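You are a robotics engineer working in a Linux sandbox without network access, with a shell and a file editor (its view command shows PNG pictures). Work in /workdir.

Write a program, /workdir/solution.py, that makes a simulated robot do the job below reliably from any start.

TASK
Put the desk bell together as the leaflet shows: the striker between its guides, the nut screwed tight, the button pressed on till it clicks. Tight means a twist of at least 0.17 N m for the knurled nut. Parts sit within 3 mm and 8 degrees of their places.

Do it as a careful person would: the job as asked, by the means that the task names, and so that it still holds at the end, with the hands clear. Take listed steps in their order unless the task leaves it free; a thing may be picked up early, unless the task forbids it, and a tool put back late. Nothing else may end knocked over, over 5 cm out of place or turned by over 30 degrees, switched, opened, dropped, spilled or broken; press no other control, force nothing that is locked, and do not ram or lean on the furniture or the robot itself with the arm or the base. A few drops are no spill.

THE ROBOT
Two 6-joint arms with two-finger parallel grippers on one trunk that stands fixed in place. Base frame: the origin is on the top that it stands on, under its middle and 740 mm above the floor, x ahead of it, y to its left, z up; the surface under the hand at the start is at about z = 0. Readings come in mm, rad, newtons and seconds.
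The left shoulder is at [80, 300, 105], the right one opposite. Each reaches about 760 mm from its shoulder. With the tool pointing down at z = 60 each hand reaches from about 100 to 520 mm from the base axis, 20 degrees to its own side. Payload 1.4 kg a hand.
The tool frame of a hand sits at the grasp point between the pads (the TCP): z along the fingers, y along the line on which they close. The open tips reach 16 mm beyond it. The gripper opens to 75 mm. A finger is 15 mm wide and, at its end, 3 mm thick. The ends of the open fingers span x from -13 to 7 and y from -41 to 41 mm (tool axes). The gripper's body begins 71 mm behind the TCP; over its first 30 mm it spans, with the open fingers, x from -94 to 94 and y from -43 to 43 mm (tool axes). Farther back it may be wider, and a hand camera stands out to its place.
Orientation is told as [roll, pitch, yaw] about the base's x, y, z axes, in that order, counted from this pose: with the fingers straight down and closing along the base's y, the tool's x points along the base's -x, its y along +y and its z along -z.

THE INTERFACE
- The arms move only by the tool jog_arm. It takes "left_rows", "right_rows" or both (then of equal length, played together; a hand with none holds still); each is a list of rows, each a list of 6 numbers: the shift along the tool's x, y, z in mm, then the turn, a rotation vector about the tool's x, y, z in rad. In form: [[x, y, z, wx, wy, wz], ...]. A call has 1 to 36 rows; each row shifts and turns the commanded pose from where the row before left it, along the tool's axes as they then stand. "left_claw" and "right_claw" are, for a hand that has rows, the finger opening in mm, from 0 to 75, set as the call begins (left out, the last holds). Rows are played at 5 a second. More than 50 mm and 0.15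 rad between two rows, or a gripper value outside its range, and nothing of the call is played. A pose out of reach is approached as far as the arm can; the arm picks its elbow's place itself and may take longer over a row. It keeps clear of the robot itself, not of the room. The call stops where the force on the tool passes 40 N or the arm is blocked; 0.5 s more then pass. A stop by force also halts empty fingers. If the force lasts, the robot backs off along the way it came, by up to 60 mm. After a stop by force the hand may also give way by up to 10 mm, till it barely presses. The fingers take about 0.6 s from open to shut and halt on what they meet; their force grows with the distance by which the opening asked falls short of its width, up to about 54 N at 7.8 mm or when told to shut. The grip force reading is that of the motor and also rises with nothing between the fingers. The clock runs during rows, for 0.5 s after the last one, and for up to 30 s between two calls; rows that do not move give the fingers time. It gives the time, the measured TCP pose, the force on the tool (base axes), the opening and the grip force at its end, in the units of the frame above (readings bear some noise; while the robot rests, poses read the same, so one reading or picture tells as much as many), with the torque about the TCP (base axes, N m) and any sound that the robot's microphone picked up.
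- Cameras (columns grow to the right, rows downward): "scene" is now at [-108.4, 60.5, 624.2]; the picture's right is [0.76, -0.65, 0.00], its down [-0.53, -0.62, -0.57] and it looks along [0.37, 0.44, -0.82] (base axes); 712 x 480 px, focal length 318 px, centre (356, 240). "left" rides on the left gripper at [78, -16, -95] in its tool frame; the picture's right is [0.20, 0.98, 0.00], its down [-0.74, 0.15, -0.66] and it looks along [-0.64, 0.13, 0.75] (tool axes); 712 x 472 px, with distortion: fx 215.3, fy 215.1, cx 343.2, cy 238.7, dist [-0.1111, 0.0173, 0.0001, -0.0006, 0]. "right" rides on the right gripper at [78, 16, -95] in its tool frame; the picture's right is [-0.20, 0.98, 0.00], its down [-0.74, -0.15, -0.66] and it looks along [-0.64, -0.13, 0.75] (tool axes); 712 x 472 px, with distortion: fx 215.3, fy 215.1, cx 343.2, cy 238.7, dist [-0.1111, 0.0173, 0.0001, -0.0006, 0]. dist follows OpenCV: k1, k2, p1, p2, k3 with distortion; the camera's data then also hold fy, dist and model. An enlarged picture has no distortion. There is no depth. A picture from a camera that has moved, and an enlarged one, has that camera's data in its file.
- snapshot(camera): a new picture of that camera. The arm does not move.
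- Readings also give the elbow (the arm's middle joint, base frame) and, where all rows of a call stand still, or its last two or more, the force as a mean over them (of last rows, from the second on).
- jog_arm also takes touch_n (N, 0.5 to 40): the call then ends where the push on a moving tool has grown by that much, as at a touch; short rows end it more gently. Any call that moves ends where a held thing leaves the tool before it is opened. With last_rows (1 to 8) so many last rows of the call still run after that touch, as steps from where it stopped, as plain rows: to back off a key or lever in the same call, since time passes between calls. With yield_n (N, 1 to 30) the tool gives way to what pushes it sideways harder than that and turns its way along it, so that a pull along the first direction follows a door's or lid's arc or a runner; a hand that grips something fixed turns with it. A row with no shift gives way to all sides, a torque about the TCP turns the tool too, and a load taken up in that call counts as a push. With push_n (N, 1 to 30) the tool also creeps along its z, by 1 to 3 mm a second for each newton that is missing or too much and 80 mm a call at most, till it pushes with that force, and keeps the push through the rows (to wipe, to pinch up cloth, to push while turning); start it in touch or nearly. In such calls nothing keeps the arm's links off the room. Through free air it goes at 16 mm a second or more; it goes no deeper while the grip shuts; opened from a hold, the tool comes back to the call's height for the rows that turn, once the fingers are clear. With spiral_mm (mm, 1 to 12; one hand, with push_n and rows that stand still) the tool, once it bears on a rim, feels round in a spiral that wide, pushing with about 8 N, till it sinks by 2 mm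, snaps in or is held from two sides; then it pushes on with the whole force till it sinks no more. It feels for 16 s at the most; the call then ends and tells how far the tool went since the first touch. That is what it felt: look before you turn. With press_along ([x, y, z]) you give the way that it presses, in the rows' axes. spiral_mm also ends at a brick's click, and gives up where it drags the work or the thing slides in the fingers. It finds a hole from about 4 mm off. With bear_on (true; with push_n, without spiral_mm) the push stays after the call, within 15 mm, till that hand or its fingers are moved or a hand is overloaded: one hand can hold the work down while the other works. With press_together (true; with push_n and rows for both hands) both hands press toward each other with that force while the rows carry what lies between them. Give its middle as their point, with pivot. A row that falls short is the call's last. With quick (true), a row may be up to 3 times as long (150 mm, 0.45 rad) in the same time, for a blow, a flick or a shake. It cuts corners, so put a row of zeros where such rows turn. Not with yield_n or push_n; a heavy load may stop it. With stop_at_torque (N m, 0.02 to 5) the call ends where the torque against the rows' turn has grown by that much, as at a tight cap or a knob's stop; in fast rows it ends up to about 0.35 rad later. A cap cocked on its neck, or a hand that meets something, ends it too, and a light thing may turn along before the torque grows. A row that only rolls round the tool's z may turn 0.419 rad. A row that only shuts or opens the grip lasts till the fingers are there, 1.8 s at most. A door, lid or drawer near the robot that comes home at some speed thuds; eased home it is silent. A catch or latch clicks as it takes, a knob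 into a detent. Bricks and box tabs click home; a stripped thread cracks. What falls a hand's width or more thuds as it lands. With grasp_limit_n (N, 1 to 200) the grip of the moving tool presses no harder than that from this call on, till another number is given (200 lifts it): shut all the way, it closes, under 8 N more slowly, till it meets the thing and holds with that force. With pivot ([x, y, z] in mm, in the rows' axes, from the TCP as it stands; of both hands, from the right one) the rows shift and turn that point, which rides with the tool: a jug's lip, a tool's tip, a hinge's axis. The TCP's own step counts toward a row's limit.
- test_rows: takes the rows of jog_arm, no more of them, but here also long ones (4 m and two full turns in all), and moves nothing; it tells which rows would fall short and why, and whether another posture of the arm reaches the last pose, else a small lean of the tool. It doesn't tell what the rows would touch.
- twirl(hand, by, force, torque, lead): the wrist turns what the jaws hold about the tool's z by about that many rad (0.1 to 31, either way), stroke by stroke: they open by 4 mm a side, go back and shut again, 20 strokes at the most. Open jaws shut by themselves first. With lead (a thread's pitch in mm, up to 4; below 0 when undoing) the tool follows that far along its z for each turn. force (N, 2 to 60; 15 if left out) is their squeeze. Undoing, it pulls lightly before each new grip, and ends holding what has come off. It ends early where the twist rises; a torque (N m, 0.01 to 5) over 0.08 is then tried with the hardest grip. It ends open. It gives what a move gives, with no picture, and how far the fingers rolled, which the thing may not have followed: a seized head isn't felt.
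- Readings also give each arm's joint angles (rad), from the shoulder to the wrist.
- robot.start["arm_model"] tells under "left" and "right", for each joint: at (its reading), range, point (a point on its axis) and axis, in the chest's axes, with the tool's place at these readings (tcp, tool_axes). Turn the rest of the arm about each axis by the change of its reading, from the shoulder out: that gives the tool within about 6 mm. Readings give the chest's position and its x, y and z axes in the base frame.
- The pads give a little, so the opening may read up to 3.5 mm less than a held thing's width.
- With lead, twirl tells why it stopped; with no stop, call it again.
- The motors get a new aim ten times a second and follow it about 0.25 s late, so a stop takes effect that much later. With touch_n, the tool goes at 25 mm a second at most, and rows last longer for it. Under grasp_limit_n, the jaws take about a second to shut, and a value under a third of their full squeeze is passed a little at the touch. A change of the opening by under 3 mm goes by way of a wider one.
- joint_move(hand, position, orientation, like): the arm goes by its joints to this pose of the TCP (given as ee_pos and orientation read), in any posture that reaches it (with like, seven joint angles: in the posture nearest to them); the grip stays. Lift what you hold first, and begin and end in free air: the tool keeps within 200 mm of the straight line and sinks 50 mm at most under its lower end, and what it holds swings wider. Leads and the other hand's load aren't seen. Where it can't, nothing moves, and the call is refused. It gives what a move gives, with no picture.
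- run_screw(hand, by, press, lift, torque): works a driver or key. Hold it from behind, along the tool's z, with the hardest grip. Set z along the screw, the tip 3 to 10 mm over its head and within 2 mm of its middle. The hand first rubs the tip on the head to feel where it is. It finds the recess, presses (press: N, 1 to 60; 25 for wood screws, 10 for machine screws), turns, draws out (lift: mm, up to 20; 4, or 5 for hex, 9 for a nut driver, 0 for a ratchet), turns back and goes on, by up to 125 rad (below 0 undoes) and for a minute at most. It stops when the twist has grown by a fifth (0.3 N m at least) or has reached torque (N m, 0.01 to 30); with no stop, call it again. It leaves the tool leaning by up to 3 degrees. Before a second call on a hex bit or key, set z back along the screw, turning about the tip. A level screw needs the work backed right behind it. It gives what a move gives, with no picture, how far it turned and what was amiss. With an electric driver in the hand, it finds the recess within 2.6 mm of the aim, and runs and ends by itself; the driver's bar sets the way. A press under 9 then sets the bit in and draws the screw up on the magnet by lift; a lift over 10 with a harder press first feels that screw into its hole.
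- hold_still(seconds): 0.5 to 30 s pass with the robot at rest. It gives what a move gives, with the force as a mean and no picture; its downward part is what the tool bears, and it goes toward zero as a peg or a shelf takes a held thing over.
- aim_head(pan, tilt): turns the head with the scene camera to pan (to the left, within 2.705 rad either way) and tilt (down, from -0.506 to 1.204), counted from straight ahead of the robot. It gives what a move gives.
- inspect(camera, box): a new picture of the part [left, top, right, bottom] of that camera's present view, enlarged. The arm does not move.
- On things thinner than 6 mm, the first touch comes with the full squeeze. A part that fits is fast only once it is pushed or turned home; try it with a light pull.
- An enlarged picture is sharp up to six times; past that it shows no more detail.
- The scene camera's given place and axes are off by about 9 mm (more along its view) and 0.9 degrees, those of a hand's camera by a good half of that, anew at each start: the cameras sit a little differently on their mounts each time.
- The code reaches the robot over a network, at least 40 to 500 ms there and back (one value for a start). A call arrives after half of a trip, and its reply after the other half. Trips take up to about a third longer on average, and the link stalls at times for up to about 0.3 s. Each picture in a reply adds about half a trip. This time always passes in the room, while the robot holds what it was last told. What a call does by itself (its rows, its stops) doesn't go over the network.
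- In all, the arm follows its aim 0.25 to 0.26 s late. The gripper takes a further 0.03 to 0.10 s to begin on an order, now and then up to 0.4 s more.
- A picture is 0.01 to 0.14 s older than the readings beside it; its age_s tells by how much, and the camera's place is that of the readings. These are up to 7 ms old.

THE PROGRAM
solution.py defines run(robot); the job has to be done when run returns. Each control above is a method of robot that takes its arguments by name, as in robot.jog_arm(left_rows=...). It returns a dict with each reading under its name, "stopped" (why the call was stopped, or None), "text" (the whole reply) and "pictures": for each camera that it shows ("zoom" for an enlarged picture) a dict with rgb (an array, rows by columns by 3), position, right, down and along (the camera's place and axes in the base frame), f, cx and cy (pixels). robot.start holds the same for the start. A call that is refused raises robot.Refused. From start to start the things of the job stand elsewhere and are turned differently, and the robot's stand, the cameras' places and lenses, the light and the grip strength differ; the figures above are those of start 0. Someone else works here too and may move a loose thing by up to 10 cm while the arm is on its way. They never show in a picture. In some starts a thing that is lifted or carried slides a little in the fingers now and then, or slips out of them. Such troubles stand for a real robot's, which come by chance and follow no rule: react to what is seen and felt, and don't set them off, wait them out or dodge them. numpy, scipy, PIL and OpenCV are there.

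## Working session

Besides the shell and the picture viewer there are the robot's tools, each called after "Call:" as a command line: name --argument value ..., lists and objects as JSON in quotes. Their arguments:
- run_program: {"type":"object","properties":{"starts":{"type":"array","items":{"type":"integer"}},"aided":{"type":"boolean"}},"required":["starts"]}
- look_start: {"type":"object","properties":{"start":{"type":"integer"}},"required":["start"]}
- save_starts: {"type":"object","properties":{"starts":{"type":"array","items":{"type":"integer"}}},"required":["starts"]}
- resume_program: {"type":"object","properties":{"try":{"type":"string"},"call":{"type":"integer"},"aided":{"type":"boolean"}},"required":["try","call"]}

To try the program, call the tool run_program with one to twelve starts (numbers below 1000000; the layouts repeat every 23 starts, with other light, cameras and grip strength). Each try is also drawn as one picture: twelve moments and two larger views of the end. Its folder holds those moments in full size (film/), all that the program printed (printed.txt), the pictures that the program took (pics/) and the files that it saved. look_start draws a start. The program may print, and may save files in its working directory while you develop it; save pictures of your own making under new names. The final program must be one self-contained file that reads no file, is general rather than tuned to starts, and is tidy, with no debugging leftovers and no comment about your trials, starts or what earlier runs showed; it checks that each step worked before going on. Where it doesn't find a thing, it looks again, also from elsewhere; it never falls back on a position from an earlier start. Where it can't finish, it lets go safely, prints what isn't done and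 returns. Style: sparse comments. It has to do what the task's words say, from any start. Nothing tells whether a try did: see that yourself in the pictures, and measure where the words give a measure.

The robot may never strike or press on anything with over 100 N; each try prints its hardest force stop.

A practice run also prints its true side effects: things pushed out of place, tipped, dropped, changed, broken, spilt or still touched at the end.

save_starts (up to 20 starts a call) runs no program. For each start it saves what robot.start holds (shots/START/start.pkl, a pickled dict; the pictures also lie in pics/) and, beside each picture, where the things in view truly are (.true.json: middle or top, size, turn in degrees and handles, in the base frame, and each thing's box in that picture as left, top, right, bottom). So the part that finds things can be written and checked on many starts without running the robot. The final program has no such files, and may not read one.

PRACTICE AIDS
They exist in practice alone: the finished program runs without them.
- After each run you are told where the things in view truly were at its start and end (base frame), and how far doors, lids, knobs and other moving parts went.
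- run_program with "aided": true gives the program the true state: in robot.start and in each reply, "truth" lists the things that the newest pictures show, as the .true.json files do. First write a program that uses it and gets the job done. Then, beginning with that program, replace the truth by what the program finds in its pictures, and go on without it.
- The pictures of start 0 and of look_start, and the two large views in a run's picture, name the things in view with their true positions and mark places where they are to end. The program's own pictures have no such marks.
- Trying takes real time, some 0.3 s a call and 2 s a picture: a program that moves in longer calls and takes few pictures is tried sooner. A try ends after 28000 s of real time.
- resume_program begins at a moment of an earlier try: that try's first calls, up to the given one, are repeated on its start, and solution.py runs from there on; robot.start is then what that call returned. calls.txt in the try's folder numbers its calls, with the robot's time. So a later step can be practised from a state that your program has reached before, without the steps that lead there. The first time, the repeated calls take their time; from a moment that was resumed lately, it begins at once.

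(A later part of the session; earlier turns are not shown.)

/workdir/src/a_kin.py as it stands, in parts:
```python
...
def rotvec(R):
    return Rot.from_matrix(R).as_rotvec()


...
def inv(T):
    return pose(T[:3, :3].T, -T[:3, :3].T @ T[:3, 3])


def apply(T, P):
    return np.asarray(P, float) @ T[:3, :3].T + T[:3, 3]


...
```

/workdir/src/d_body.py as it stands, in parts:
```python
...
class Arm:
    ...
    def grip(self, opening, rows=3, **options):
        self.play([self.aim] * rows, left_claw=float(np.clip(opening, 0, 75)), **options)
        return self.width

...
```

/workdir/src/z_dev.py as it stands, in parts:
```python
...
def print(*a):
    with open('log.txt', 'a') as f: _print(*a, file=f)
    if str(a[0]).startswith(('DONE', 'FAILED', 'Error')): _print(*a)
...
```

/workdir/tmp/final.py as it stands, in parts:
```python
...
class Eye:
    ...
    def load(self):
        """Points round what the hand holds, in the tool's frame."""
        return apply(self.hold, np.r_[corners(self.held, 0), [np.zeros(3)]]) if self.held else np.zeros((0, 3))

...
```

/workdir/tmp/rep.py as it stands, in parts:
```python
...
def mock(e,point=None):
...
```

View /workdir/tmp/ov.png

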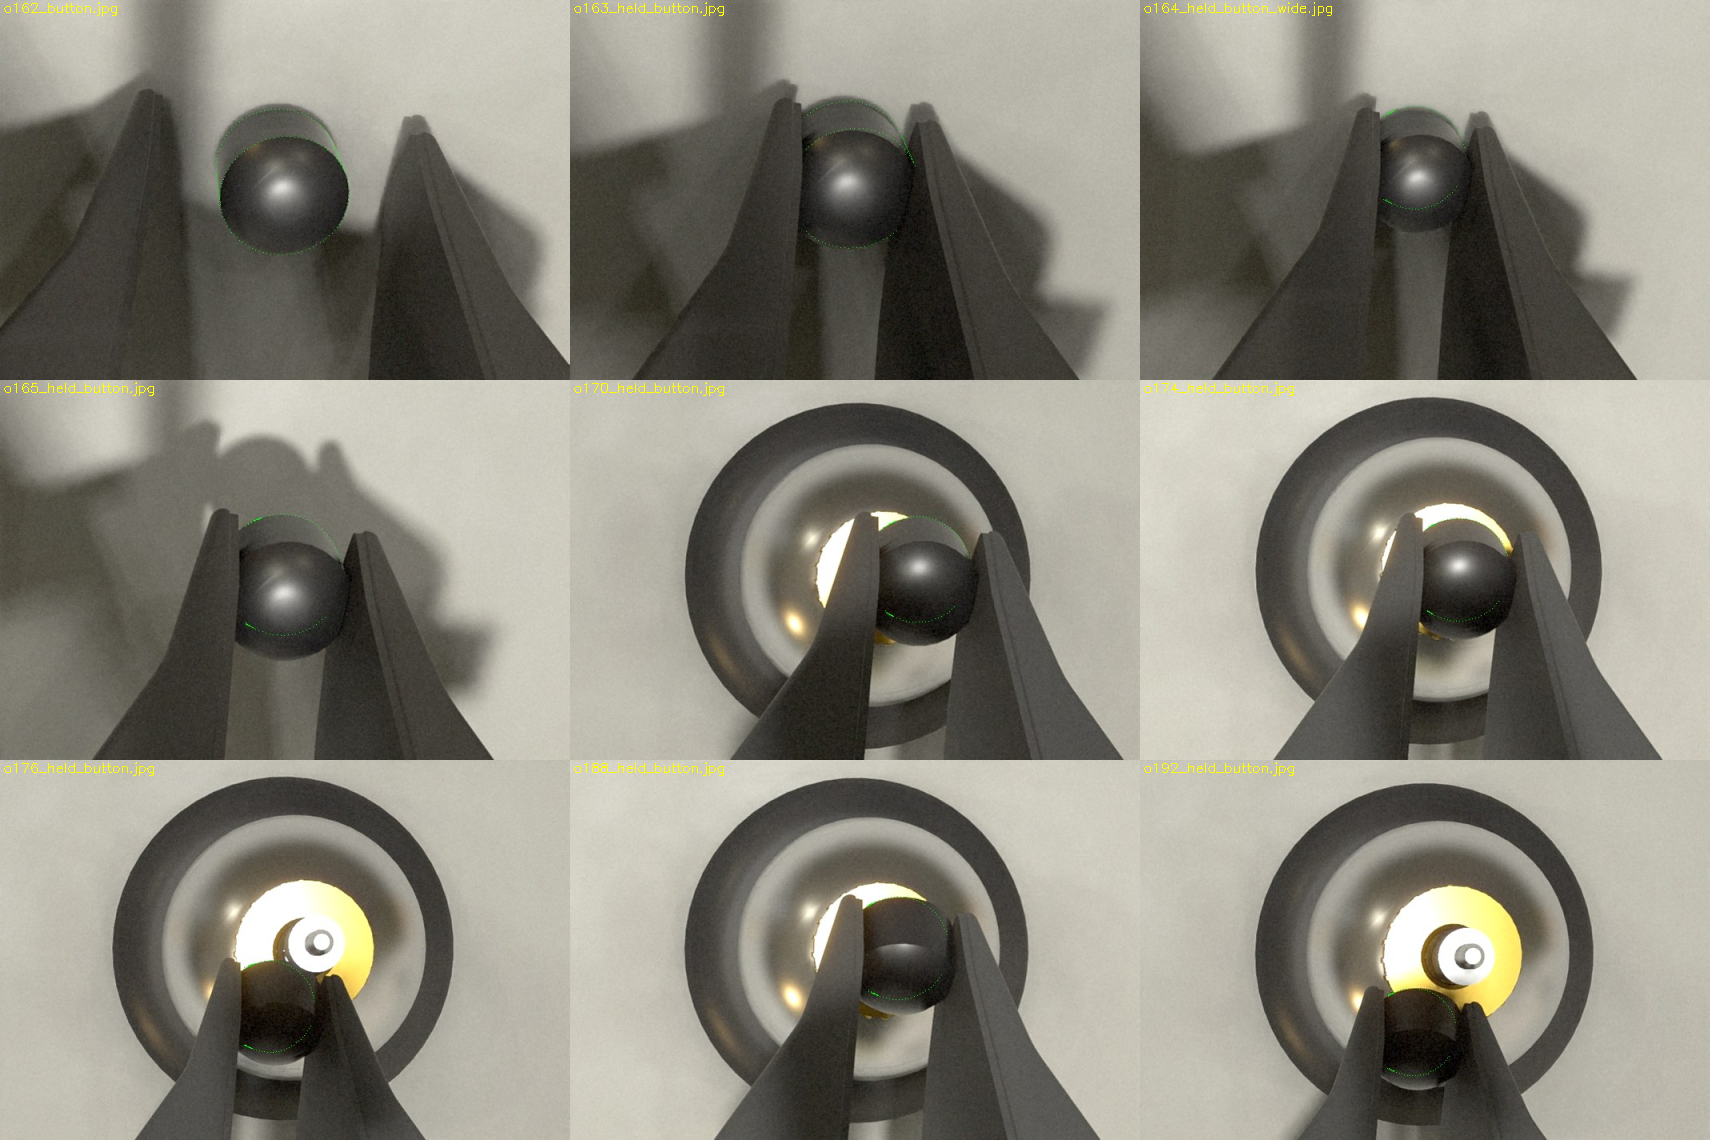

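```bash
cd /workdir && cat src/b_vis.py src/z_dev.py; cat tmp/w2.py; ls tmp/*.py | tr '\n' ' '
```

```text
class Lathe:
    """A solid of revolution: (radius, height, sharp) corners, running out, up and in."""

    def __init__(self, corners, at=(0, 0, 0), step=0.5):
        p = np.array(corners, float)
        self.r, self.z, self.sharp = p.T
        self.at = np.array(at, float)
        d = np.roll(p[:, :2], -1, 0) - p[:, :2]
        self.length = np.maximum(np.hypot(*d.T), 1e-6)
        self.d = d / self.length[:, None]
        self.n = np.c_[self.d[:, 1], -self.d[:, 0]]
        count = (2 * PI * self.r / step).astype(int)
        self.ring = np.repeat(np.arange(len(p)), count)
        self.angle = np.concatenate([(np.arange(k) + 0.37 * i % 1) * 2 * PI / max(k, 1) for i, k in enumerate(count)])
        count = np.round(self.length / step).astype(int) * (self.r + np.roll(self.r, -1) > 0) * (abs(self.n[:, 0]) > 0.05)
        self.wall = np.repeat(np.arange(len(p)), count)
        self.share = np.concatenate([(np.arange(k) + 0.5) / max(k, 1) for k in count])
        self.z0 = self.z.min() - 0.3
        grid = np.zeros((int((self.z.max() - self.z0) * 10) + 5, int(self.r.max() * 10) + 5), np.uint8)
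        cv2.fillPoly(grid, [np.int32(np.c_[self.r, self.z - self.z0] * 160)], 1, shift=4)
        self.grid = cv2.erode(grid, np.ones((3, 3), np.uint8)).astype(bool)

    def edges(self, eye):
        eye = eye - self.at
        rho, phi, h = np.hypot(eye[0], eye[1]) + 1e-6, np.arctan2(eye[1], eye[0]), eye[2]
        i, t = self.ring, self.angle
        a, b = (n[:, 0] * (rho * np.cos(t) - self.r[i]) + n[:, 1] * (h - self.z[i]) > 0 for n in (self.n[i - 1], self.n[i]))
        keep = (a != b) | (a & (self.sharp[i] > 0))
        i, t, j = i[keep], t[keep] + phi, self.wall
        c = (self.n[j, 0] * self.r[j] - self.n[j, 1] * (h - self.z[j])) / (self.n[j, 0] * rho)
        keep = abs(c) < 1
        j, s, u = np.tile(j[keep], 2), np.tile(self.share[keep], 2), phi + np.r_[np.arccos(c[keep]), -np.arccos(c[keep])]
        k, s, w = np.r_[i, j], np.r_[np.zeros(len(i)), s * self.length[j]], np.r_[t, u]
        r, z = self.r[k] + s * self.d[k, 0], self.z[k] + s * self.d[k, 1]
        along = np.r_[np.c_[-np.sin(t), np.cos(t), 0 * t], np.c_[self.d[j, 0] * np.cos(u), self.d[j, 0] * np.sin(u), self.d[j, 1]]]
        return np.c_[r * np.cos(w), r * np.sin(w), z] + self.at, along

    def holds(self, X):
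        X = X - self.at.astype(np.float32)
        i = np.clip((X[..., 2] - self.z0) * 10 + 0.5, 0, self.grid.shape[0] - 1).astype(np.int32)
        j = np.minimum(np.hypot(X[..., 0], X[..., 1]) * 10 + 0.5, self.grid.shape[1] - 1).astype(np.int32)
        return self.grid[i, j]


class Wire:
    """Straight edges along the given runs of corners, and a test for what lies inside their solid."""

    def __init__(self, runs, holds=lambda X: np.zeros(X.shape[:-1], bool), step=0.5):
        P, D = [], []
        for run in runs:
            for a, b in zip(run, run[1:]):
                k = max(1, int(np.linalg.norm(np.subtract(b, a)) / step))
                P.append(a + np.outer((np.arange(k) + 0.5) / k, np.subtract(b, a)))
                D.append(np.tile(unit(np.subtract(b, a)), (k, 1)))
        self.P, self.D, self.holds = np.concatenate(P), np.concatenate(D), holds

    def edges(self, eye):
        return self.P, self.D


class Screen:
    """A lifted solid that only hides what lies behind it."""

    def __init__(self, solid, lift):
        self.holds = lambda X: solid.holds(X - np.float32(UP * lift))

    def edges(self, eye):
        return np.zeros((2, 0, 3))


class Posed:
    """A solid at another pose."""

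    def __init__(self, solid, T):
        self.solid, self.T, self.back = solid, T, np.float32(inv(T))

    def edges(self, eye):
        P, D = self.solid.edges(apply(self.back, eye))
        return apply(self.T, P), D @ self.T[:3, :3].T

    def holds(self, X):
        return self.solid.holds(X @ self.back[:3, :3].T + self.back[:3, 3])


def rectangle(x0, x1, y0, y1, z):
    return [(x0, y0, z), (x1, y0, z), (x1, y1, z), (x0, y1, z), (x0, y0, z)]


MARCH = np.r_[np.arange(0.4, 8, 0.6), np.arange(8, 60, 1.5), np.arange(60, 135, 3)].astype(np.float32)


def outline(solids, eye, hiding=()):
    """Edge points and their directions as seen from eye; hiding lists (solids, pose in this frame) in the way."""
    P, D = (np.concatenate(x) for x in zip(*(s.edges(eye) for s in solids)))
    ray = eye - P
    ray /= np.linalg.norm(ray, axis=1, keepdims=True)
    X = (P[:, None] + ray[:, None] * MARCH[:, None]).astype(np.float32)
    hidden = np.zeros(len(P), bool)
    for group, T in [(solids, np.eye(4))] + list(hiding):
        Y = (X - T[:3, 3].astype(np.float32)) @ T[:3, :3].astype(np.float32)
        for s in group:
            hidden |= s.holds(Y).any(1)
    return P[~hidden], D[~hidden]


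class View:
    """A picture without distortion; poses given to its methods are in its camera's frame."""

    def __init__(self, pic):
        self.rgb, self.f, self.c = pic['rgb'], pic['f'], np.array([pic['cx'], pic['cy']]) - 0.5
        self.size = np.array(self.rgb.shape[1::-1])
        x = np.sqrt(self.rgb.astype(np.float32) + 6)
        x *= 10 / np.percentile(x[::8, ::8], 75)
        self.img = cv2.GaussianBlur(x @ np.float32([[.3, 1.1, .5], [.5, -1.1, .5], [.2, 0, -1]]), (0, 0), 0.8)
        self.evidence = {}

    def pixel(self, X):
        return self.c + self.f * X[..., :2] / np.maximum(X[..., 2:], 1.0)

    def draw(self, solids, T, hiding=(), margin=2):
        back = inv(T)
        P, D = outline(solids, back[:3, 3], [(s, back @ H) for s, H in hiding])
        u = self.pixel(apply(T, P))
        d = self.pixel(apply(T, P + 0.1 * D)) - u
        n = np.c_[d[:, 1], -d[:, 0]] / (np.linalg.norm(d, axis=1, keepdims=True) + 1e-9)
        ok = ((u > margin) & (u < self.size - 1 - margin)).all(1)
        return P[ok], u[ok], n[ok]

    def probe(self, u, n, reach):
        """Offset along n and strength of the likeliest edge within reach pixels."""
        s = np.arange(-reach - 2, reach + 3, dtype=np.float32)
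        line = 0
        for side in (-2, -1, 0, 1, 2):
            g = np.float32((u + side * np.c_[-n[:, 1], n[:, 0]])[:, None] + n[:, None] * s[:, None])
            line = line + cv2.remap(self.img, g[..., 0], g[..., 1], cv2.INTER_LINEAR, borderMode=cv2.BORDER_REPLICATE) / 5
        g = np.linalg.norm(line[:, 2:] - line[:, :-2], axis=2) / 2
        mid = g[:, 1:-1]
        peak = (mid >= g[:, :-2]) & (mid > g[:, 2:])
        k = np.argmax(peak * mid / (mid + 0.15) * np.exp(-0.5 * (s[2:-2] / (0.8 * reach)) ** 2), 1)
        i = np.arange(len(u))
        a, b, c = g[i, k], g[i, k + 1], g[i, k + 2]
        return s[2:-2][k] + np.clip(0.5 * (a - c) / np.minimum(a - 2 * b + c, -1e-6), -0.5, 0.5), b * peak[i, k]

    def refine(self, solids, T, lean=0.01, spin=1e-3, hiding=(), reaches=(6, 4, 3, 2, 2)):
        """The pose that lays the outline on the picture's edges, and the share of the outline that meets one."""
        first, W = T, 1 / np.r_[30, 30, 30, lean, lean, spin] ** 2
        for reach in reaches:
            P, u, n = self.draw(solids, T, hiding)
            if len(P) < 15:
                return T, 0.0
            off, g = self.probe(u, n, reach)
            goal, strong = (u * n).sum(1) + off, g ** 2 / (g ** 2 + 0.07 ** 2)
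            for _ in range(4):
                X = apply(T, P)
                e = goal - (self.pixel(X) * n).sum(1)
                a = np.c_[n, -(n * X[:, :2]).sum(1) / X[:, 2]] * (self.f / X[:, 2:]) @ T[:3, :3]
                J = np.c_[a, np.cross(P, a)]
                w = 0.3 * strong / (1 + (e / (0.3 * reach)) ** 2) ** 2
                D = inv(T) @ first
                d = np.linalg.solve(J.T @ (J * w[:, None]) + np.diag(W), J.T @ (w * e) + W * np.r_[D[:3, 3], rotvec(D[:3, :3])])
                T = T @ pose(rot(d[3:]), d[:3])
        return T, float(np.sum(strong * np.exp(-0.5 * (e / 0.8) ** 2)) / max(len(P), 100))

    def maps(self, k):
        """Edge evidence in twelve directions at 1/k size."""
        if k not in self.evidence:
            img = cv2.resize(self.img, None, fx=1 / k, fy=1 / k, interpolation=cv2.INTER_AREA)
            img = cv2.GaussianBlur(img, (0, 0), 0.5)
            gx, gy = cv2.Sobel(img, -1, 1, 0, scale=1 / 8), cv2.Sobel(img, -1, 0, 1, scale=1 / 8)
            xx, xy, yy = (gx * gx).sum(2), (gx * gy).sum(2), (gy * gy).sum(2)
            self.evidence[k] = []
            for a in np.arange(12) * PI / 12:
                c, s = np.float32(np.cos(a)), np.float32(np.sin(a))
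                g = np.sqrt(np.maximum(c * c * xx + 2 * c * s * xy + s * s * yy, 0))
                g = np.maximum(g - 1.5 * np.sqrt(np.maximum(xx + yy - g * g, 0)), 0)
                g = g / (g + 0.12)
                self.evidence[k].append(cv2.GaussianBlur(g, (0, 0), 0.7) - 0.7 * cv2.GaussianBlur(g, (0, 0), 4))
        return self.evidence[k]

    def score(self, P, D, poses, k):
        """Mean edge evidence at points P with directions D, for each of many poses."""
        maps, R = np.array(self.maps(k)), poses[:, :3, :3].transpose(0, 2, 1)
        X = P @ R + poses[:, None, :3, 3]
        u = self.pixel(X)
        d = self.pixel(X + 0.1 * D @ R) - u
        way = np.round(np.arctan2(-d[..., 0], d[..., 1]) * 12 / PI).astype(int) % 12
        u = np.round((u + 0.5) / k - 0.5).astype(int)
        v = np.clip(u, 0, np.array(maps.shape[:0:-1]) - 1)
        return (maps[way, v[..., 1], v[..., 0]] * (u == v).all(-1)).mean(1)

    def swivel(self, solids, T, point):
        """The pose turned about its upright through a point until it best meets the picture's edges."""
        turns = np.array([T @ turned(np.eye(4), a * UP, point) for a in np.arange(-20, 21) * 0.015])
        return turns[self.score(*outline(solids, inv(T)[:3, 3]), turns, 3).argmax()]

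    def colours(self, u):
        """How much lighter, warmer and redder an outline is within than round it, and how warm it is round it."""
        masks = [np.zeros(self.rgb.shape[:2], np.uint8) for _ in range(3)]
        for mask, scale in zip(masks, (0.9, 1.3, 1.9)):
            cv2.fillConvexPoly(mask, cv2.convexHull(np.int32(u.mean(0) + (u - u.mean(0)) * scale)), 1)
        inner, outer = (np.log(np.median(np.r_[self.rgb[m], [[99, 99, 99]]], 0) + 8) for m in (masks[0] > 0, masks[2] > masks[1]))
        d = inner - outer
        return d.mean(), d[0] - d[2], d[0] - d[1], outer[0] - outer[2]

    def seek(self, solids, guesses, span, hiding=(), best=3, k=3, least=-1.0):
        """Slides each guessed pose up to span mm across the picture; gives the best few poses."""
        R = int(np.clip(span * self.f / guesses[0][2, 3] / k, 2, 120))
        pad = 2 * R + 2
        maps = [cv2.copyMakeBorder(m, pad, pad, pad, pad, cv2.BORDER_CONSTANT, value=0.02) for m in self.maps(k)]
        found = []
        for T in guesses:
            P, u, n = self.draw(solids, T, hiding, margin=-R * k)
            if len(P) < 15:
                continue
            pick = np.linspace(0, len(u) - 1, min(len(u), 220)).astype(int)
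            way = np.round(np.arctan2(n[pick, 1], n[pick, 0]) * 12 / PI).astype(int) % 12
            cells = np.round((u[pick] + 0.5) / k - 0.5).astype(int) + pad
            S = sum(maps[m][y - R:y + R + 1, x - R:x + R + 1] for (x, y), m in zip(cells, way)) / len(pick)
            depth = apply(T, P.mean(0))[2]
            for _ in range(2):
                y, x = np.unravel_index(S.argmax(), S.shape)
                found.append((S[y, x], shifted(T, np.array([x - R, y - R, 0]) * k * depth / self.f)))
                cv2.circle(S, (int(x), int(y)), 4, -1e3, -1)
        return [T for score, T in sorted(found, key=lambda c: -c[0])[:best] if score > least]

    def find(self, solids, guesses, span, hiding=(), best=3, k=3, **freedom):
        tries = self.seek(solids, guesses, span, hiding, best, k) if span else guesses
        fits = [self.refine(solids, T, hiding=hiding, **freedom) for T in tries]
        return max(fits, key=lambda c: c[1], default=(guesses[0], 0.0))


def at_depths(T, point, scales):
    """The pose moved along the line of sight to one of its points."""
    return [shifted(T, apply(T, point) * (s - 1)) for s in scales]


import pickle, time, base64, zlib, traceback
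np.set_printoptions(precision=2, suppress=True, linewidth=200)
COUNT, LOG = [0], []
_print = print
def print(*a):
    with open('log.txt', 'a') as f: _print(*a, file=f)
    if str(a[0]).startswith(('DONE', 'FAILED', 'Error')): _print(*a)
class Counting:
    def __init__(self, robot, calls=0):
        self._r, self.calls, self.zooms, self.start, self.Refused = robot, calls, 0, robot.start, robot.Refused
    def __getattr__(self, name):
        f = getattr(self._r, name)
        def g(*a, **k):
            r = f(*a, **k)
            self.calls += 1
            if r.get('heard') or r.get('stopped'): print('%6.1f' % r.get('time', 0), 'SOUND/STOP', name, r.get('heard'), r.get('stopped'))
            if name in ('jog_arm', 'joint_move'):
                odd = [l for l in r['text'].split('\n') if l.strip() and not re.match(r'(time|left_|right_|chest|head pan|heard|left joints allow)', l)]
                if odd: print('%6.1f' % r.get('time', 0), 'TEXT', name, odd)
            if name == 'inspect':
                r['pictures']['zoom']['n'] = self.zooms
                self.zooms += 1
            return r
        return g
_init = View.__init__
def _vinit(self, pic):
    _init(self, pic); self.n = pic.get('n')
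View.__init__ = _vinit
def _note(self, tag, view, items, *facts):
    if view is not None:
        COUNT[0] += 1
        im = (255 * np.clip(view.rgb / 255. * 1.3, 0, 1) ** 0.7).astype(np.uint8)
        for it in items:
            P, u, n = view.draw(it[0], it[1], it[2] if len(it) > 2 else ())
            for x in u: im[int(round(x[1])), int(round(x[0]))] = (0, 255, 0)
        cv2.imwrite('o%03d_%s.jpg' % (COUNT[0], tag.replace(' ', '_')), im[..., ::-1], [cv2.IMWRITE_JPEG_QUALITY, 88])
        LOG.append(dict(id=COUNT[0], tag=tag, n=view.n, T=items[0][1] if items else None, camera=self.arm.camera, mount=self.body.mount, width=self.arm.width, hold=self.grip and self.hold,
                        held=self.held and NAME[id(self.held)], places={NAME[id(p)]: W for p, W in self.places.items()}, built=[p.name for p in self.built], q=self.arm.q, aim=self.arm.aim))
        pickle.dump(LOG, open('fits.pkl', 'wb'))
        tag = '[%d] %s' % (COUNT[0], tag)
    print('%6.1f' % self.arm.reply['time'], tag, *[('%.3f' % f if isinstance(f, float) else str(f).replace('\n', '')) for f in facts])
Job.note = _note
BY = {p.name: p for p in [FOOT] + ORDER + list(PEGS.values())}
BY.update({p.name + str(i): f for p in FALLS for i, f in enumerate(FALLS[p])})
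BY['nutover'] = UPTURNED_NUT
NAME = {id(p): k for k, p in BY.items()}
class _P(pickle.Pickler):
    def persistent_id(self, o):
        if isinstance(o, Part): return NAME[id(o)]
        if isinstance(o, Counting): return 'ROBOT'
        if isinstance(o, np.ndarray) and o.ndim == 3 and o.dtype == np.uint8: return str(o.shape)
class _U(pickle.Unpickler):
    def persistent_load(self, k):
        return self.robot if k == 'ROBOT' else BY[k] if k in BY else np.zeros(eval(k), np.uint8)
    def find_class(self, m, n):
        return globals()[n] if n in ('Job', 'Arm', 'Body', 'Chain', 'Room', 'Grip', 'Again') else super().find_class(m, n)
def _mark(job, name):
    import io, sys, types
    mod = sys.modules.get(Job.__module__)
    if mod is None or getattr(mod, 'Job', None) is not Job:
        mod = types.ModuleType('sol'); sys.modules['sol'] = mod
        for c in (Job, Arm, Body, Chain, Room, Grip, Again): c.__module__ = 'sol'; setattr(mod, c.__name__, c)
    f = io.BytesIO(); _P(f).dump((job.robot.calls, job))
    open('cp_%s.txt' % name, 'w').write(base64.b64encode(zlib.compress(f.getvalue())).decode())
    print('checkpoint', name, 'after call', job.robot.calls)
Job.mark = _mark
def restore(robot, text):
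    import io
    u = _U(io.BytesIO(zlib.decompress(base64.b64decode(text)))); u.robot = Counting(robot)
    u.robot.calls, job = u.load()
    if not hasattr(job, 'traces'):
        job.traces, job.strays = {}, set()
        job.room.built, job.room.strays, job.room.tried = job.built, job.strays, []
    job.body.__dict__.setdefault('prior', Body(job.chain, job.body.seat).prior)
    job.__dict__.setdefault('blanks', []); job.__dict__.setdefault('axis', UP)
    return job
import pickle,base64,zlib,sys,re
src=''.join(open(f).read() for f in sorted(__import__('glob').glob('src/[a-h]_*.py')))+open('src/z_dev.py').read()
exec(src)
print=_print
Job.note=lambda *a:None
class Fake:
    class Refused(Exception): pass
    start=None
    def test_rows(self,**k): return {'text':''}
def load(run,cp): return restore(Fake(),open(f'runs/{run}/cp_{cp}.txt').read())
if __name__=='__main__':
  for run,cp,part in (('061_start410','beforeplunger',PLUNGER),('061_start409','beforenut',NUT)):
    job=load(run,cp); arm=job.arm
    print('leaflet',job.room.leaflet[:3,3],np.degrees(yaw_of(job.room.leaflet)),job.bias)
    def put(q): arm.q=q-job.body.offset(q); arm.aim=arm.q.copy()
    arm.width=min(75,2*part.radius+16)
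    grip,T=job.choose(grips(part),job.onward); W=T@grip.pose
    job.places.pop(part); job.grip=grip; arm.width=grip.width
    put(job.chain.solve(backed(T,W,26)))
    st=job.bell_stance(grip); turn=yaw_of(inv(job.places[FOOT])@st[1]@job.hold)
    B=job.over(max(job.meeting(part)-part.entry,POST_TOP)+11,turn)
    path=job.room.way(B,job.load())
    for q in path[::3]: print(apply(job.chain.fk(q)@job.hold,[0,0,0]),q,job.room.gap(q,arm.width,load=job.load()),job.room.clearance(q,arm.width))
tmp/b1.py tmp/b2.py tmp/b3.py tmp/b4.py tmp/b5.py tmp/b6.py tmp/b7.py tmp/c1.py tmp/c2.py tmp/crop.py tmp/d1.py tmp/d2.py tmp/d3.py tmp/e1.py tmp/e10.py tmp/e11.py tmp/e12.py tmp/e13.py tmp/e14.py tmp/e15.py tmp/e16.py tmp/e17.py tmp/e18.py tmp/e19.py tmp/e2.py tmp/e20.py tmp/e21.py tmp/e22.py tmp/e23.py tmp/e24.py tmp/e25.py tmp/e26.py tmp/e27.py tmp/e3.py tmp/e4.py tmp/e5.py tmp/e6.py tmp/e7.py tmp/e8.py tmp/e9.py tmp/ed.py tmp/f1.py tmp/final.py tmp/fitself.py tmp/fr.py tmp/j1.py tmp/j2.py tmp/l1.py tmp/l2.py tmp/l3.py tmp/lay.py tmp/m1.py tmp/n1.py tmp/n2.py tmp/n3.py tmp/n4.py tmp/off.py tmp/others.py tmp/p.py tmp/p1.py tmp/p10.py tmp/p2.py tmp/p3.py tmp/p4.py tmp/p5.py tmp/p6.py tmp/p7.py tmp/p8.py tmp/p9.py tmp/pl.py tmp/r1.py tmp/reach.py tmp/rep.py tmp/rod.py tmp/s1.py tmp/s2.py tmp/sv.py tmp/t.py tmp/v1.py tmp/w1.py tmp/w10.py tmp/w11.py tmp/w12.py tmp/w13.py tmp/w14.py tmp/w2.py tmp/w3.py tmp/w4.py tmp/w5.py tmp/w6.py tmp/w7.py tmp/w8.py tmp/w9.py tmp/way.py 
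```

```bash
cd /workdir && cat src/e_plan.py; cat mk.sh; cat src/t9.py; cat mkd.sh; cat src/t14.py
```

```text
PAD = np.array([(6.4, 15.8), (-5.5, 15.6), (-29.4, -15), (6.7, -15)])
HULL = np.array([(x, y, z) for x in (-94, -60, -25, 10) for y in (-45, 0, 45) for z in (-71, -101, -140)]
                + [(x, y, z) for x in (45, 72, 98) for y in (-38, 6) for z in (-74, -120)], float)
FINGER_BALLS = ((0, 0, 6, 12), (2, 10, -37, 13), (-34, 4, -24, 15), (-2, 17, -66, 16), (-59, -6, -72, 42))
CAMERA_BALLS = ((81, -21, -72, 10), (87, -17, -104, 19))
MAST = np.array([(0, 0, 0), (-165.0, 0, 600)])
TILTS = (0, 0.12, 0.25, 0.38, 0.5, 0.62, 0.72, -0.15, -0.3, -0.42, -0.55, -0.7)


def in_hand(tilt, tips):
    """The pose, in the tool's frame, of an upright thing with the lowest fingertip that high on it.
    Its x points to the camera's side, to which the hand leans by tilt."""
    up, out = np.array([-np.sin(tilt), 0, -np.cos(tilt)]), np.array([np.cos(tilt), 0, -np.sin(tilt)])
    h, o = PAD @ up[::2], PAD @ out[::2]
    h, low = h - h.min() - 3, h.min()
    cuts = [o[i] + (o[i - 1] - o[i]) * h[i] / (h[i] - h[i - 1]) for i in range(4) if h[i] * h[i - 1] < 0]
    return pose(np.c_[out, np.cross(up, out), up], out * np.mean(cuts) + up * (low - tips))


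class Grip:
    """A way to hold a part: its pose in the tool's frame, its width there, and whether it can go on the bell so."""

    def __init__(self, part, tilt, turn=0.0, handle=None, roll=0.0):
        x, y, self.width, tips = handle or (0, 0, 2 * part.radius, part.tips)
        self.part, self.tilt, self.opening, self.thin = part, tilt, min(75, self.width + 16), tips == 0
        tips = max(tips, abs(roll) * self.opening / 2 - part.rest)
        self.point = np.array([x, y, tips + 3])
        self.pose = in_hand(tilt, tips) @ turned(upright(yaw=turn) @ upright([-x, -y, 0]), [roll, 0, 0], UP * (tips + 3))
        self.level = Grip(part, tilt, turn, handle) if roll else self
        self.cost = 3 * abs(tilt) + 0.5 * abs(np.sin(turn)) + 0.3 * bool(handle) + 15 * abs(roll)
        self.fits = not handle or -18 * np.cos(turn) - 36 * max(tilt, 0) > 13.2

    def restated(self):
        """The same hold, told for the upright part."""
        grip = copy.copy(self)
        if self.part is not self.part.whole:
            grip.part, grip.pose, grip.point = self.part.whole, self.pose @ self.part.pose, apply(inv(self.part.pose), self.point)
            grip.level = grip
        return grip

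    def pads(self):
        return np.array([(x, s * self.width / 2, z) for x, z in PAD for s in (-1, 1)])

    def height(self, T, level=0.0):
        """How far the tool can sink from T before the fingers meet the table or the part meets that level."""
        rim = outline(self.part.solids, apply(inv(self.pose), [0, 1e3, 0]))[0]
        return min(apply(T, self.pads())[:, 2].min(), apply(T @ self.pose, rim)[:, 2].min() - level)


def grips(part):
    """All ways to hold a part, the best first."""
    ways = list(itertools.product(TILTS, (0, -0.2, 0.2) if part in (STRIKER, SPACER, NUT, BUTTON) else (0,)))
    if part is STRIKER:
        found = [Grip(part, t, a) for t in TILTS for a in (0, -0.2, 0.2, -0.4, 0.4) if t < 0.4 or abs(a) < 0.3]
        found += [Grip(part, t, PI) for t in TILTS if t > -0.2]
        found += [Grip(part, t, PI + a, (HAMMER[0], 0, 11, 7.2), roll) for t, roll in ways for a in np.arange(-10, 10) * 0.31]
    else:
        found = [Grip(part, t, a, roll=roll) for t, roll in ways for a in ((0,) if part.round else (0, PI))]
        found += [Grip(part, t, a, handle) for t in TILTS for a in (-PI / 2, PI / 2) for handle in part.handles]
    return sorted(found, key=lambda grip: grip.cost)


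def to_segment(P, a, b):
    s = np.clip((P - a) @ (b - a) / ((b - a) @ (b - a)), 0, 1)
    return np.linalg.norm(P - a - np.outer(s, b - a), axis=1)


def backed(T, W, rise):
    """A tool pose drawn back from a thing at W: along the fingers from the table, straight up from a peg or the bell."""
    return shifted(T, rise * (T[:3, 2] / T[2, 2] if W[2, 3] < 4 else UP))


class Room:
    """What stands where, and the ways for the hand between it."""

    def __init__(self, arm):
        self.arm, self.chain = arm, arm.chain
        self.places, self.built, self.strays, self.leaflet, self.tried = {}, {}, set(), None, []

    def to_leaflet(self, P):
        if self.leaflet is None:
            return np.full(len(P), 1e3)
        x, y, z = apply(inv(self.leaflet), P).T
        return np.max([abs(x) - 210, z * 0.5 - y * 0.866 - 84, y - 97, z - 265], 0)

    def clearance(self, links, opening):
        """About how far, in mm, the hand is from where the robot would hold it off its own body."""
        T, _, joints = self.chain.frames(links - self.arm.body.x[:6])
        balls = np.r_[[(x, s * (opening / 2 + y), z, r) for s in (-1, 1) for x, y, z, r in FINGER_BALLS], CAMERA_BALLS]
        P, base = apply(T, balls[:, :3]), np.r_[self.chain.base, 44]
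        gaps = [to_segment(P, base - [0, 71, 0], base + [0, 71, 0]) - 39, np.linalg.norm(P - joints[1], axis=1) - 44,
                to_segment(P, joints[1], joints[2]) - 27, to_segment(P, *MAST) - 65]
        return (gaps - balls[:, 3]).min()

    def gap(self, links, opening, skip=(), load=()):
        """The least room, in mm, round the hand and what it carries."""
        T, _, joints = self.chain.frames(links)
        tips = [(x, s * (opening / 2 + y), z) for s in (-1, 1) for x, y, z in
                ((6, 2, 16), (-6, 2, 16), (7, 6, -5), (-22, 6, -5), (7, 14, -30), (-20, 14, -30), (-42, 8, -30), (7, 18, -52), (-58, 10, -52))]
        hull = apply(T, HULL)
        P = np.r_[hull, apply(T, [*tips, *load])]
        base = np.r_[self.chain.base, 0]
        gaps = [hull[:, 2] - 8, self.to_leaflet(P) - 15, self.to_leaflet(joints[2:]) - 60,
                to_segment(np.r_[P, joints[3:]], *MAST) - 55, np.linalg.norm(joints[3:, :2], axis=1) - 78,
                to_segment(P, base, base + 100 * UP) - 34, to_segment(P, joints[1], joints[2]) - 22,
                (abs(P - base) - [36, 100, 6]).max(1)]
        bell = [(42, 6), (39, 13), (24, 19), (8, POST_TOP)] + [(part.reach, part.height + z) for part, z in self.built.items()]
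        margin = 1 if any(part.whole in self.strays for part in skip) else 5
        for part, W in self.places.items():
            if part not in skip:
                d = np.linalg.norm(P[:, :2] - W[:2, 3], axis=1)
                for radius, top in bell if part is FOOT else [(part.reach, part.height)]:
                    gaps.append(np.maximum(d - radius, P[:, 2] - W[2, 3] - top) - margin)
        return min(g.min() for g in gaps)

    def stances(self, W, grip, rise, turning, side=0.0):
        """Tool poses for a grip on a thing at W from which it can rise that far, as (cost, pose, clearance), the best first."""
        found, back, n = [], inv(grip.pose), 16 if self.chain.polar(W[:3, 3])[0] > 170 else 48
        for a in np.arange(-n, n) * PI / n if turning else [0]:
            T = W @ upright(yaw=a) @ back
            links = self.chain.rough(T)
            if self.arm.slack(links) > 0:
                high = self.chain.rough(backed(T, W, rise))
                slack = min(self.arm.slack(links), self.arm.slack(high))
                clearance = slack > 0 and min(self.clearance(q, grip.opening) for q in (links, high))
                if slack > 0 and clearance > -3:
                    cost = 0.4 * abs(abs(links[5]) - side) + 8 * max(0.12 - slack, 0) + 1.5 * max(0.75 - links[2], 0)
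                    cost += 2 * sum(abs(T - B)[:3, :3].max() < 0.3 and abs(T - B).max() < 25 for B in self.tried)
                    found.append((cost + 0.25 * max(16 - clearance, 0) + 0.4 * max(4 - clearance, 0), T, clearance))
        return sorted(found, key=lambda c: c[0])

    def stance(self, W, grip, rise, turning, side=0.0, skip=()):
        best = None
        for cost, T, clearance in self.stances(W, grip, rise, turning, side):
            if best and cost > best[0]:
                break
            path = [self.chain.rough(backed(T, W, z * rise)) for z in (1, 0.5, 0, 0.5, 1)]
            gap = min(self.gap(q, grip.opening, skip) for q in path[:3:2])
            cost += 0.05 * max(20 - gap, 0)
            if gap > 0 and (not best or cost < best[0]) and (clearance > 12 or self.arm.allows(path)):
                best = cost, T
        return best

    def free(self, links, skip=(), load=()):
        return self.gap(links, self.arm.width, skip, load) > 12 and self.clearance(links, self.arm.width) > 15

    def raised(self, T, rise, out=0):
        """True joint angles for the pose lifted and taken up to out mm toward the middle of the arm's reach, leaning as the arm needs."""
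        away, tip = self.chain.outward(T[:3, 3]), apply(T, TIP)
        shift = rise * UP + away * np.clip(290 - self.chain.polar(tip)[0], -out, out)
        for lean in np.arange(0, 1.0, 0.08):
            links = self.chain.rough(shifted(turned(T, np.cross(away, UP) * lean, tip), shift))
            if self.arm.slack(links) > -0.02:
                return links

    def way(self, B, load):
        """A path from here to the tool pose B: up, across and down. A load stays low where there is room for that."""
        def room(path):
            return np.min([(self.gap(q, arm.width, load=load), self.clearance(q, arm.width)) for q in path], 0)

        arm, best = self.arm, (14, None)
        A, a, b = arm.tool, arm.links, self.chain.solve(B)
        low = np.array([apply(T, [TIP, *load])[:, 2].min() for T in (A, B)])
        wanted = np.minimum(room([a, b]) - 1, [6, 14])
        ramps = [(0, 35, 0), (0, 55, 0)] * bool(len(load))
        for inward, height, out in [*ramps, *itertools.product((0, 1), (80, 110, 150, 200), (0, 40, 80, 130))]:
            rises = np.maximum([height, max(height, 77)] - low, 0)
            high = [self.raised(T, rise, out) if rise > 3 or out else q for T, rise, q in zip((A, B), rises, (a, b))]
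            if any(q is None for q in high):
                continue
            if inward:
                high = [high[0], drawn_in(high[0]), drawn_in(high[1]), high[1]]
            across = np.concatenate([np.linspace(p, q, 2 + int(abs(q - p).max() / 0.07)) for p, q in zip(high, high[1:])])
            dip = min(apply(self.chain.fk(q), [TIP, *load])[:, 2].min() for q in across)
            legs = [p + (q - p) * s for p, q in ((a, high[0]), (b, high[-1])) for s in (0.33, 0.67)]
            needed = wanted if height >= 80 else [12, wanted[1]]
            short = max(*(needed - room(across)), *(wanted - room(legs) - [6, 0]), min(height - 4, 72) - dip)
            if short < best[0]:
                best = short, [a, *high, b]
            if short <= 0:
                break
        if not best[1]:
            raise Again('no clear way for the arm')
        return [q for p, r in zip(best[1], best[1][1:]) if abs(r - p).max() > 0.003 for q in arm.swing(p, r)] or [b]
cd /workdir/src; cat [a-h]_*.py z_dev.py > ../solution.py
if [ -n "$2" ]; then echo "CP = '$(cat ../runs/$2/cp_$3.txt)'" >> ../solution.py; grep "checkpoint $3" ../runs/$2/*.txt -h; fi
cat $1 >> ../solution.py; python -c "import ast;ast.parse(open('../solution.py').read())"
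def run(robot):
    job = restore(robot, CP) if 'CP' in globals() else Job(Counting(robot))
    try:
        job.work()
        print('DONE')
    except (Failed, robot.Refused) as why:
        print('FAILED', why)
    except Exception:
        print('Error', traceback.format_exc())
    job.leave()
# usage: sh mkd.sh "PLAN=...;SEED=..;UPTO=.." [RUNDIR CHECKPOINT]
sh /workdir/mk.sh t14.py $2 $3; echo "$1" >> /workdir/solution.py
def drop(job, mode, rng):
    arm, part = job.arm, job.held
    if mode == 'post' or mode == 'on':
        stance = job.bell_stance(job.grip)
        turn = yaw_of(inv(job.places[FOOT]) @ stance[1] @ job.hold)
        job.travel(job.over(max(job.meeting(part) - part.entry, POST_TOP) + 11, turn))
        job.look_at_work(8)
        if mode == 'on':
            job.thread(part, turn + (rng.uniform(-0.8, 0.8) if part is STRIKER else 0) * 0)
            if part is STRIKER: job.move(job.over(44, turn + rng.choice([-1, 1]) * rng.uniform(0.2, 0.6)))
        else:
            a = rng.uniform(0, 7)
            job.move(shifted(job.over(job.meeting(part) - part.entry + 6, turn), rng.uniform(2, 6) * np.array([np.cos(a), np.sin(a), 0])))
    else:
        spots = [s for s in job.free_spots(part) if s[0] > 200 and s[1] > 60] or job.free_spots(part)
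        p = spots[rng.integers(0, min(15, len(spots)))] if mode != 'board' else (job.taken.get(WASHER, None) if WASHER in job.taken else job.places[WASHER][:3, 3]) * 0.6 + 0.4 * (job.taken[PLUNGER] if PLUNGER in job.taken else job.places[PLUNGER][:3, 3])
        for _ in range(600):
            lean = {'air': rng.uniform(0.6, 1.2), 'flat': 0.1, 'board': rng.uniform(0, 1), 'head': rng.uniform(1.2, 1.7)}[mode]
            a = rng.uniform(0, 7)
            T = pose(rot(lean * np.array([np.cos(a), np.sin(a), 0])) @ rot(UP * rng.uniform(0, 7)), np.r_[p[:2], 80 if mode != 'head' else 100]) @ inv(job.hold)
            q = job.chain.rough(T)
            if arm.slack(q) > 0.12 and job.room.free(q, load=job.load()) and job.room.clearance(q, 30) > 50: break
        job.travel(T)
    PLAN[part.name].pop(0)
    print('DROP', part.name, mode, (arm.tool @ job.hold)[:3, 3])
    arm.grip(job.grip.width + 25, 4)
    arm.grip(0, 8)
    r = job.robot.snapshot(camera='scene')
    for t in (r.get('truth') or {}).get('things', []) if isinstance(r.get('truth'), dict) else r.get('truth') or []:
        if part.name in t['name']: print('TRUTH', t['name'], t.get('centre'), t.get('size'), t.get('yaw'))
    raise Again('dropped')
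def run(robot):
    job = restore(robot, CP) if 'CP' in globals() else Job(Counting(robot))
    plan = PLAN if 'PLAN' in globals() else None
    rng = np.random.default_rng(SEED if 'SEED' in globals() else int(abs(robot.start['left_ee_pos'][0]) * 10))
    if 'SKIP' in globals(): job.done = [None] * SKIP
    if 'CHOICE' in globals():
        plan = globals()['PLAN'] = {k: [str(rng.choice(v))] for k, v in CHOICE.items()}
        print('PLAN', plan)
    _scan, _put, _attempt = Job.scan, Job.put_on, Job.attempt
    def scan(self, *a):
        t = time.time(); _scan(self, *a); print('scan took', round(time.time() - t, 1))
    def put_on(self, part):
        if self.held is part and plan.get(part.name) and (self.bell_stance(self.grip) or plan[part.name][0] not in ('post', 'on')):
            drop(self, plan[part.name][0], rng)
        _put(self, part)
    t0 = time.time()
    def attempt(self, step, *args):
        if time.time() - t0 > globals().get('LIMIT', 900) and step.__name__ == 'fit': raise Failed('out of real time')
        return _attempt(self, step, *args)
    Job.attempt = attempt
    def persist(self, step, *args):
        if not any(self.attempt(step, *args) for _ in range(14)): raise Failed(self.why)
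    Job.scan, Job.put_on, Job.persist = scan, put_on, persist
    if 'UPTO' in globals():
        _mark = Job.mark
        def mark(self, name):
            _mark(self, name)
            if name == 'before' + UPTO: raise Failed('as planned')
        Job.mark = mark
    try:
        job.work()
        print('DONE')
    except (Failed, robot.Refused) as why:
        print('FAILED', why)
    except Exception:
        print('Error', traceback.format_exc())
    job.leave()
```

```bash
cd /workdir && grep -H -B1 " wide " runs/04[0-9]_*/log.txt runs/05[0-9]_*/log.txt runs/06[0-9]_*/log.txt runs/070_*/log.txt 2>/dev/null | grep -v "^--" | python3 -c "
import sys,re
L=[l.rstrip() for l in sys.stdin]
for a,b in zip(L,L[1:]):
    if ' wide ' in b and ' wide ' not in a:
        v=[float(x) for x in re.findall(r'-?\d+\.?\d*',b.split(' wide ')[1].replace('d [',' '))]
        d=(v[1]**2+v[2]**2+v[3]**2)**.5; r=(v[4]**2+v[5]**2)**.5
        if d>2.5 or r>4:
            print(re.sub('runs/|/log.txt','',b)[:120], '| before', re.search(r'held \w+ ([\d.]+)',a).group(1) if 'held' in a else '?')
" | head -150; grep -c " wide " runs/070_*/log.txt
```

```text
054_start245: 119.6 [35] held striker wide 0.666 d [-0.35  0.09  0.29] [-0.69 -7.67 -7.16] y -0.055 scale 1.003 | before 0.549
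061_start405: 814.1 [150] held plunger wide 0.591 d [0.42 0.05 1.82] [ 1.58 -6.13 -0.08] y -0.111 scale 1.012 | before 0.430
062_start410: 828.6 [29] held button wide 0.701 d [-0.41 -0.97 -8.51] [-5.33 11.48  0.32] y 0.344 scale 0.939 | before 0.318
065_start400: 116.2 [16] held plunger wide 0.548 d [-5.46 -1.15 -6.4 ] [-0.49 -5.61 -0.03] y 1.127 scale 0.940 | before 0.424
065_start409: 376.2 [101] held button wide 0.675 d [-0.89  1.83 -2.42] [-0.1  -0.44  0.51] y 0.503 scale 0.976 | before 0.438
065_start411:  86.7 [16] held plunger wide 0.508 d [-6.08 -1.18 -7.16] [-1.25 -6.79 -0.08] y 1.186 scale 0.934 | before 0.220
070_start428: 729.5 [146] held plunger wide 0.632 d [-1.05 -0.41 -6.78] [-1.21 -8.11 -0.08] y 0.408 scale 0.961 | before 0.294
070_start433: 646.5 [164] held button wide 0.686 d [ 0.33  0.57 -6.21] [-1.71 22.03  0.37] y -0.033 scale 0.960 | before 0.388
070_start433: 743.8 [215] held button wide 0.624 d [-2.64 -0.74  0.69] [-1.32  0.81 -0.  ] y 0.705 scale 1.005 | before 0.407
runs/070_start425/log.txt:0
runs/070_start426/log.txt:0
runs/070_start427/log.txt:0
runs/070_start428/log.txt:1
runs/070_start429/log.txt:0
runs/070_start430/log.txt:0
runs/070_start431/log.txt:0
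runs/070_start432/log.txt:0
runs/070_start433/log.txt:19
runs/070_start445/log.txt:0
runs/070_start447/log.txt:0
runs/070_start470/log.txt:0
```

```bash
cd /workdir && cat tmp/rep.py | head -50; ls runs/070_start433/pics | head; ls runs | wc -l; du -sh runs; df -h . | tail -1
```

```text
import pickle, json, glob, numpy as np, sys, time, types
from PIL import Image
src=''.join(open(f).read() for f in sorted(glob.glob('src/[a-h]_*.py')))
exec(src)
np.set_printoptions(precision=2, suppress=True, linewidth=200)
BY={p.name:p for p in [FOOT]+ORDER}
def zooms(run): return sorted(glob.glob(f'runs/{run}/pics/*zoom.png'))
def load_view(f):
    m=json.load(open(f[:-4]+'.json')); m['rgb']=np.array(Image.open(f).convert('RGB')); return View(m)
def mock(e,point=None):
    j=Job.__new__(Job)
    j.body=types.SimpleNamespace(mount=e['mount']); j.arm=types.SimpleNamespace(width=e['width'],camera=e['camera'])
    j.places={BY[k]:v for k,v in e['places'].items()}; j.built={BY[k]:BY[k].seat for k in e['built']}
    if e['held']:
        p=BY[e['held']]; hammer=p is STRIKER and e['width']<13
        j.grip=types.SimpleNamespace(part=p,pose=e['hold'],point=HAMMER*hammer+UP*((7.2 if hammer else p.tips)+3))
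    else: j.grip=None
    return j
BY.update({p.name: p for p in PEGS.values()})
BY.update({p.name + str(i): f for p in FALLS for i, f in enumerate(FALLS[p])})
NAME = {id(p): k for k, p in BY.items()}
def crop(v, solids, T, size=560, draw=True, hiding=()):
    P,u,n=v.draw(solids,T,hiding); c=(u.min(0)+u.max(0))/2; r=(u.max(0)-u.min(0)).max()*0.6; s=size/(2*r)
    im=cv2.warpAffine(v.rgb,np.array([[s,0,size/2-s*c[0]],[0,s,size/2-s*c[1]]]),(size,size),flags=cv2.INTER_CUBIC)
    if draw:
        for x in (u-c)*s+size/2: cv2.circle(im,(int(round(x[0])),int(round(x[1]))),1,(0,255,0),-1)
    return im
_zooms=zooms
def zooms(run): return [f for f in _zooms(run) if not f.split('/')[-1].startswith('000')]
import os
def zooms(run): return _zooms(run)[int(os.environ.get('OFF',0)):]
000_left.json
000_left.png
000_right.json
000_right.png
000_scene.json
000_scene.png
002_scene.json
002_scene.png
012_scene.json
012_scene.png
179
11G	runs
/dev/vda        252G   13G   69G  16% /
```

```bash
cd /workdir && cat > tmp/x1.py <<'E'
from rep import *
import os
for run in sorted(os.listdir('runs')):
    if run<'030': continue
    try: L=pickle.load(open(f'runs/{run}/fits.pkl','rb'))
    except Exception: continue
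    shares={int(m.group(1)):(m.group(2),l[:7]) for l in open(f'runs/{run}/log.txt') for m in [re.search(r'\[(\d+)\] held \w+ (?:wide )?([\d.]+)',l)] if m}
    prev=None
    for e in L:
        if e['tag'].startswith('held') and e.get('hold') is not None:
            try: j=mock(e)
            except Exception as x: continue
            tool=inv(e['mount']); point=j.grip.point
            was,now=apply(tool@e['hold'],point),apply(e['T'],point)
            scale=np.linalg.norm(was)/np.linalg.norm(now)
            side=np.linalg.norm(now*scale-was); D=inv(tool@e['hold'])@e['T']; r=np.degrees(np.linalg.norm(rotvec(D[:3,:3])))
            first= prev is None or prev['held']!=e['held']
            if (side>0.8 or r>2) and not (first and e['held'] not in ('button',)):
                print(run,e['id'],e['tag'],'first'*first,shares.get(e['id']),'side %.1f'%side,'tool d',apply(e['mount'],now)-apply(e['mount'],was),'rot %.1f'%r,'scale %.3f'%scale)
        prev=e if e['tag'].startswith('held') or e['tag']=='foot' else None
E
./py tmp/x1.py | head -120
```

```text
Traceback (most recent call last):
  File "/workdir/tmp/x1.py", line 7, in <module>
    shares={int(m.group(1)):(m.group(2),l[:7]) for l in open(f'runs/{run}/log.txt') for m in [re.search(r'\[(\d+)\] held \w+ (?:wide )?([\d.]+)',l)] if m}
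                                                        ~~~~^^^^^^^^^^^^^^^^^^^^^^^
FileNotFoundError: [Errno 2] No such file or directory: 'runs/039_start0/log.txt'
```

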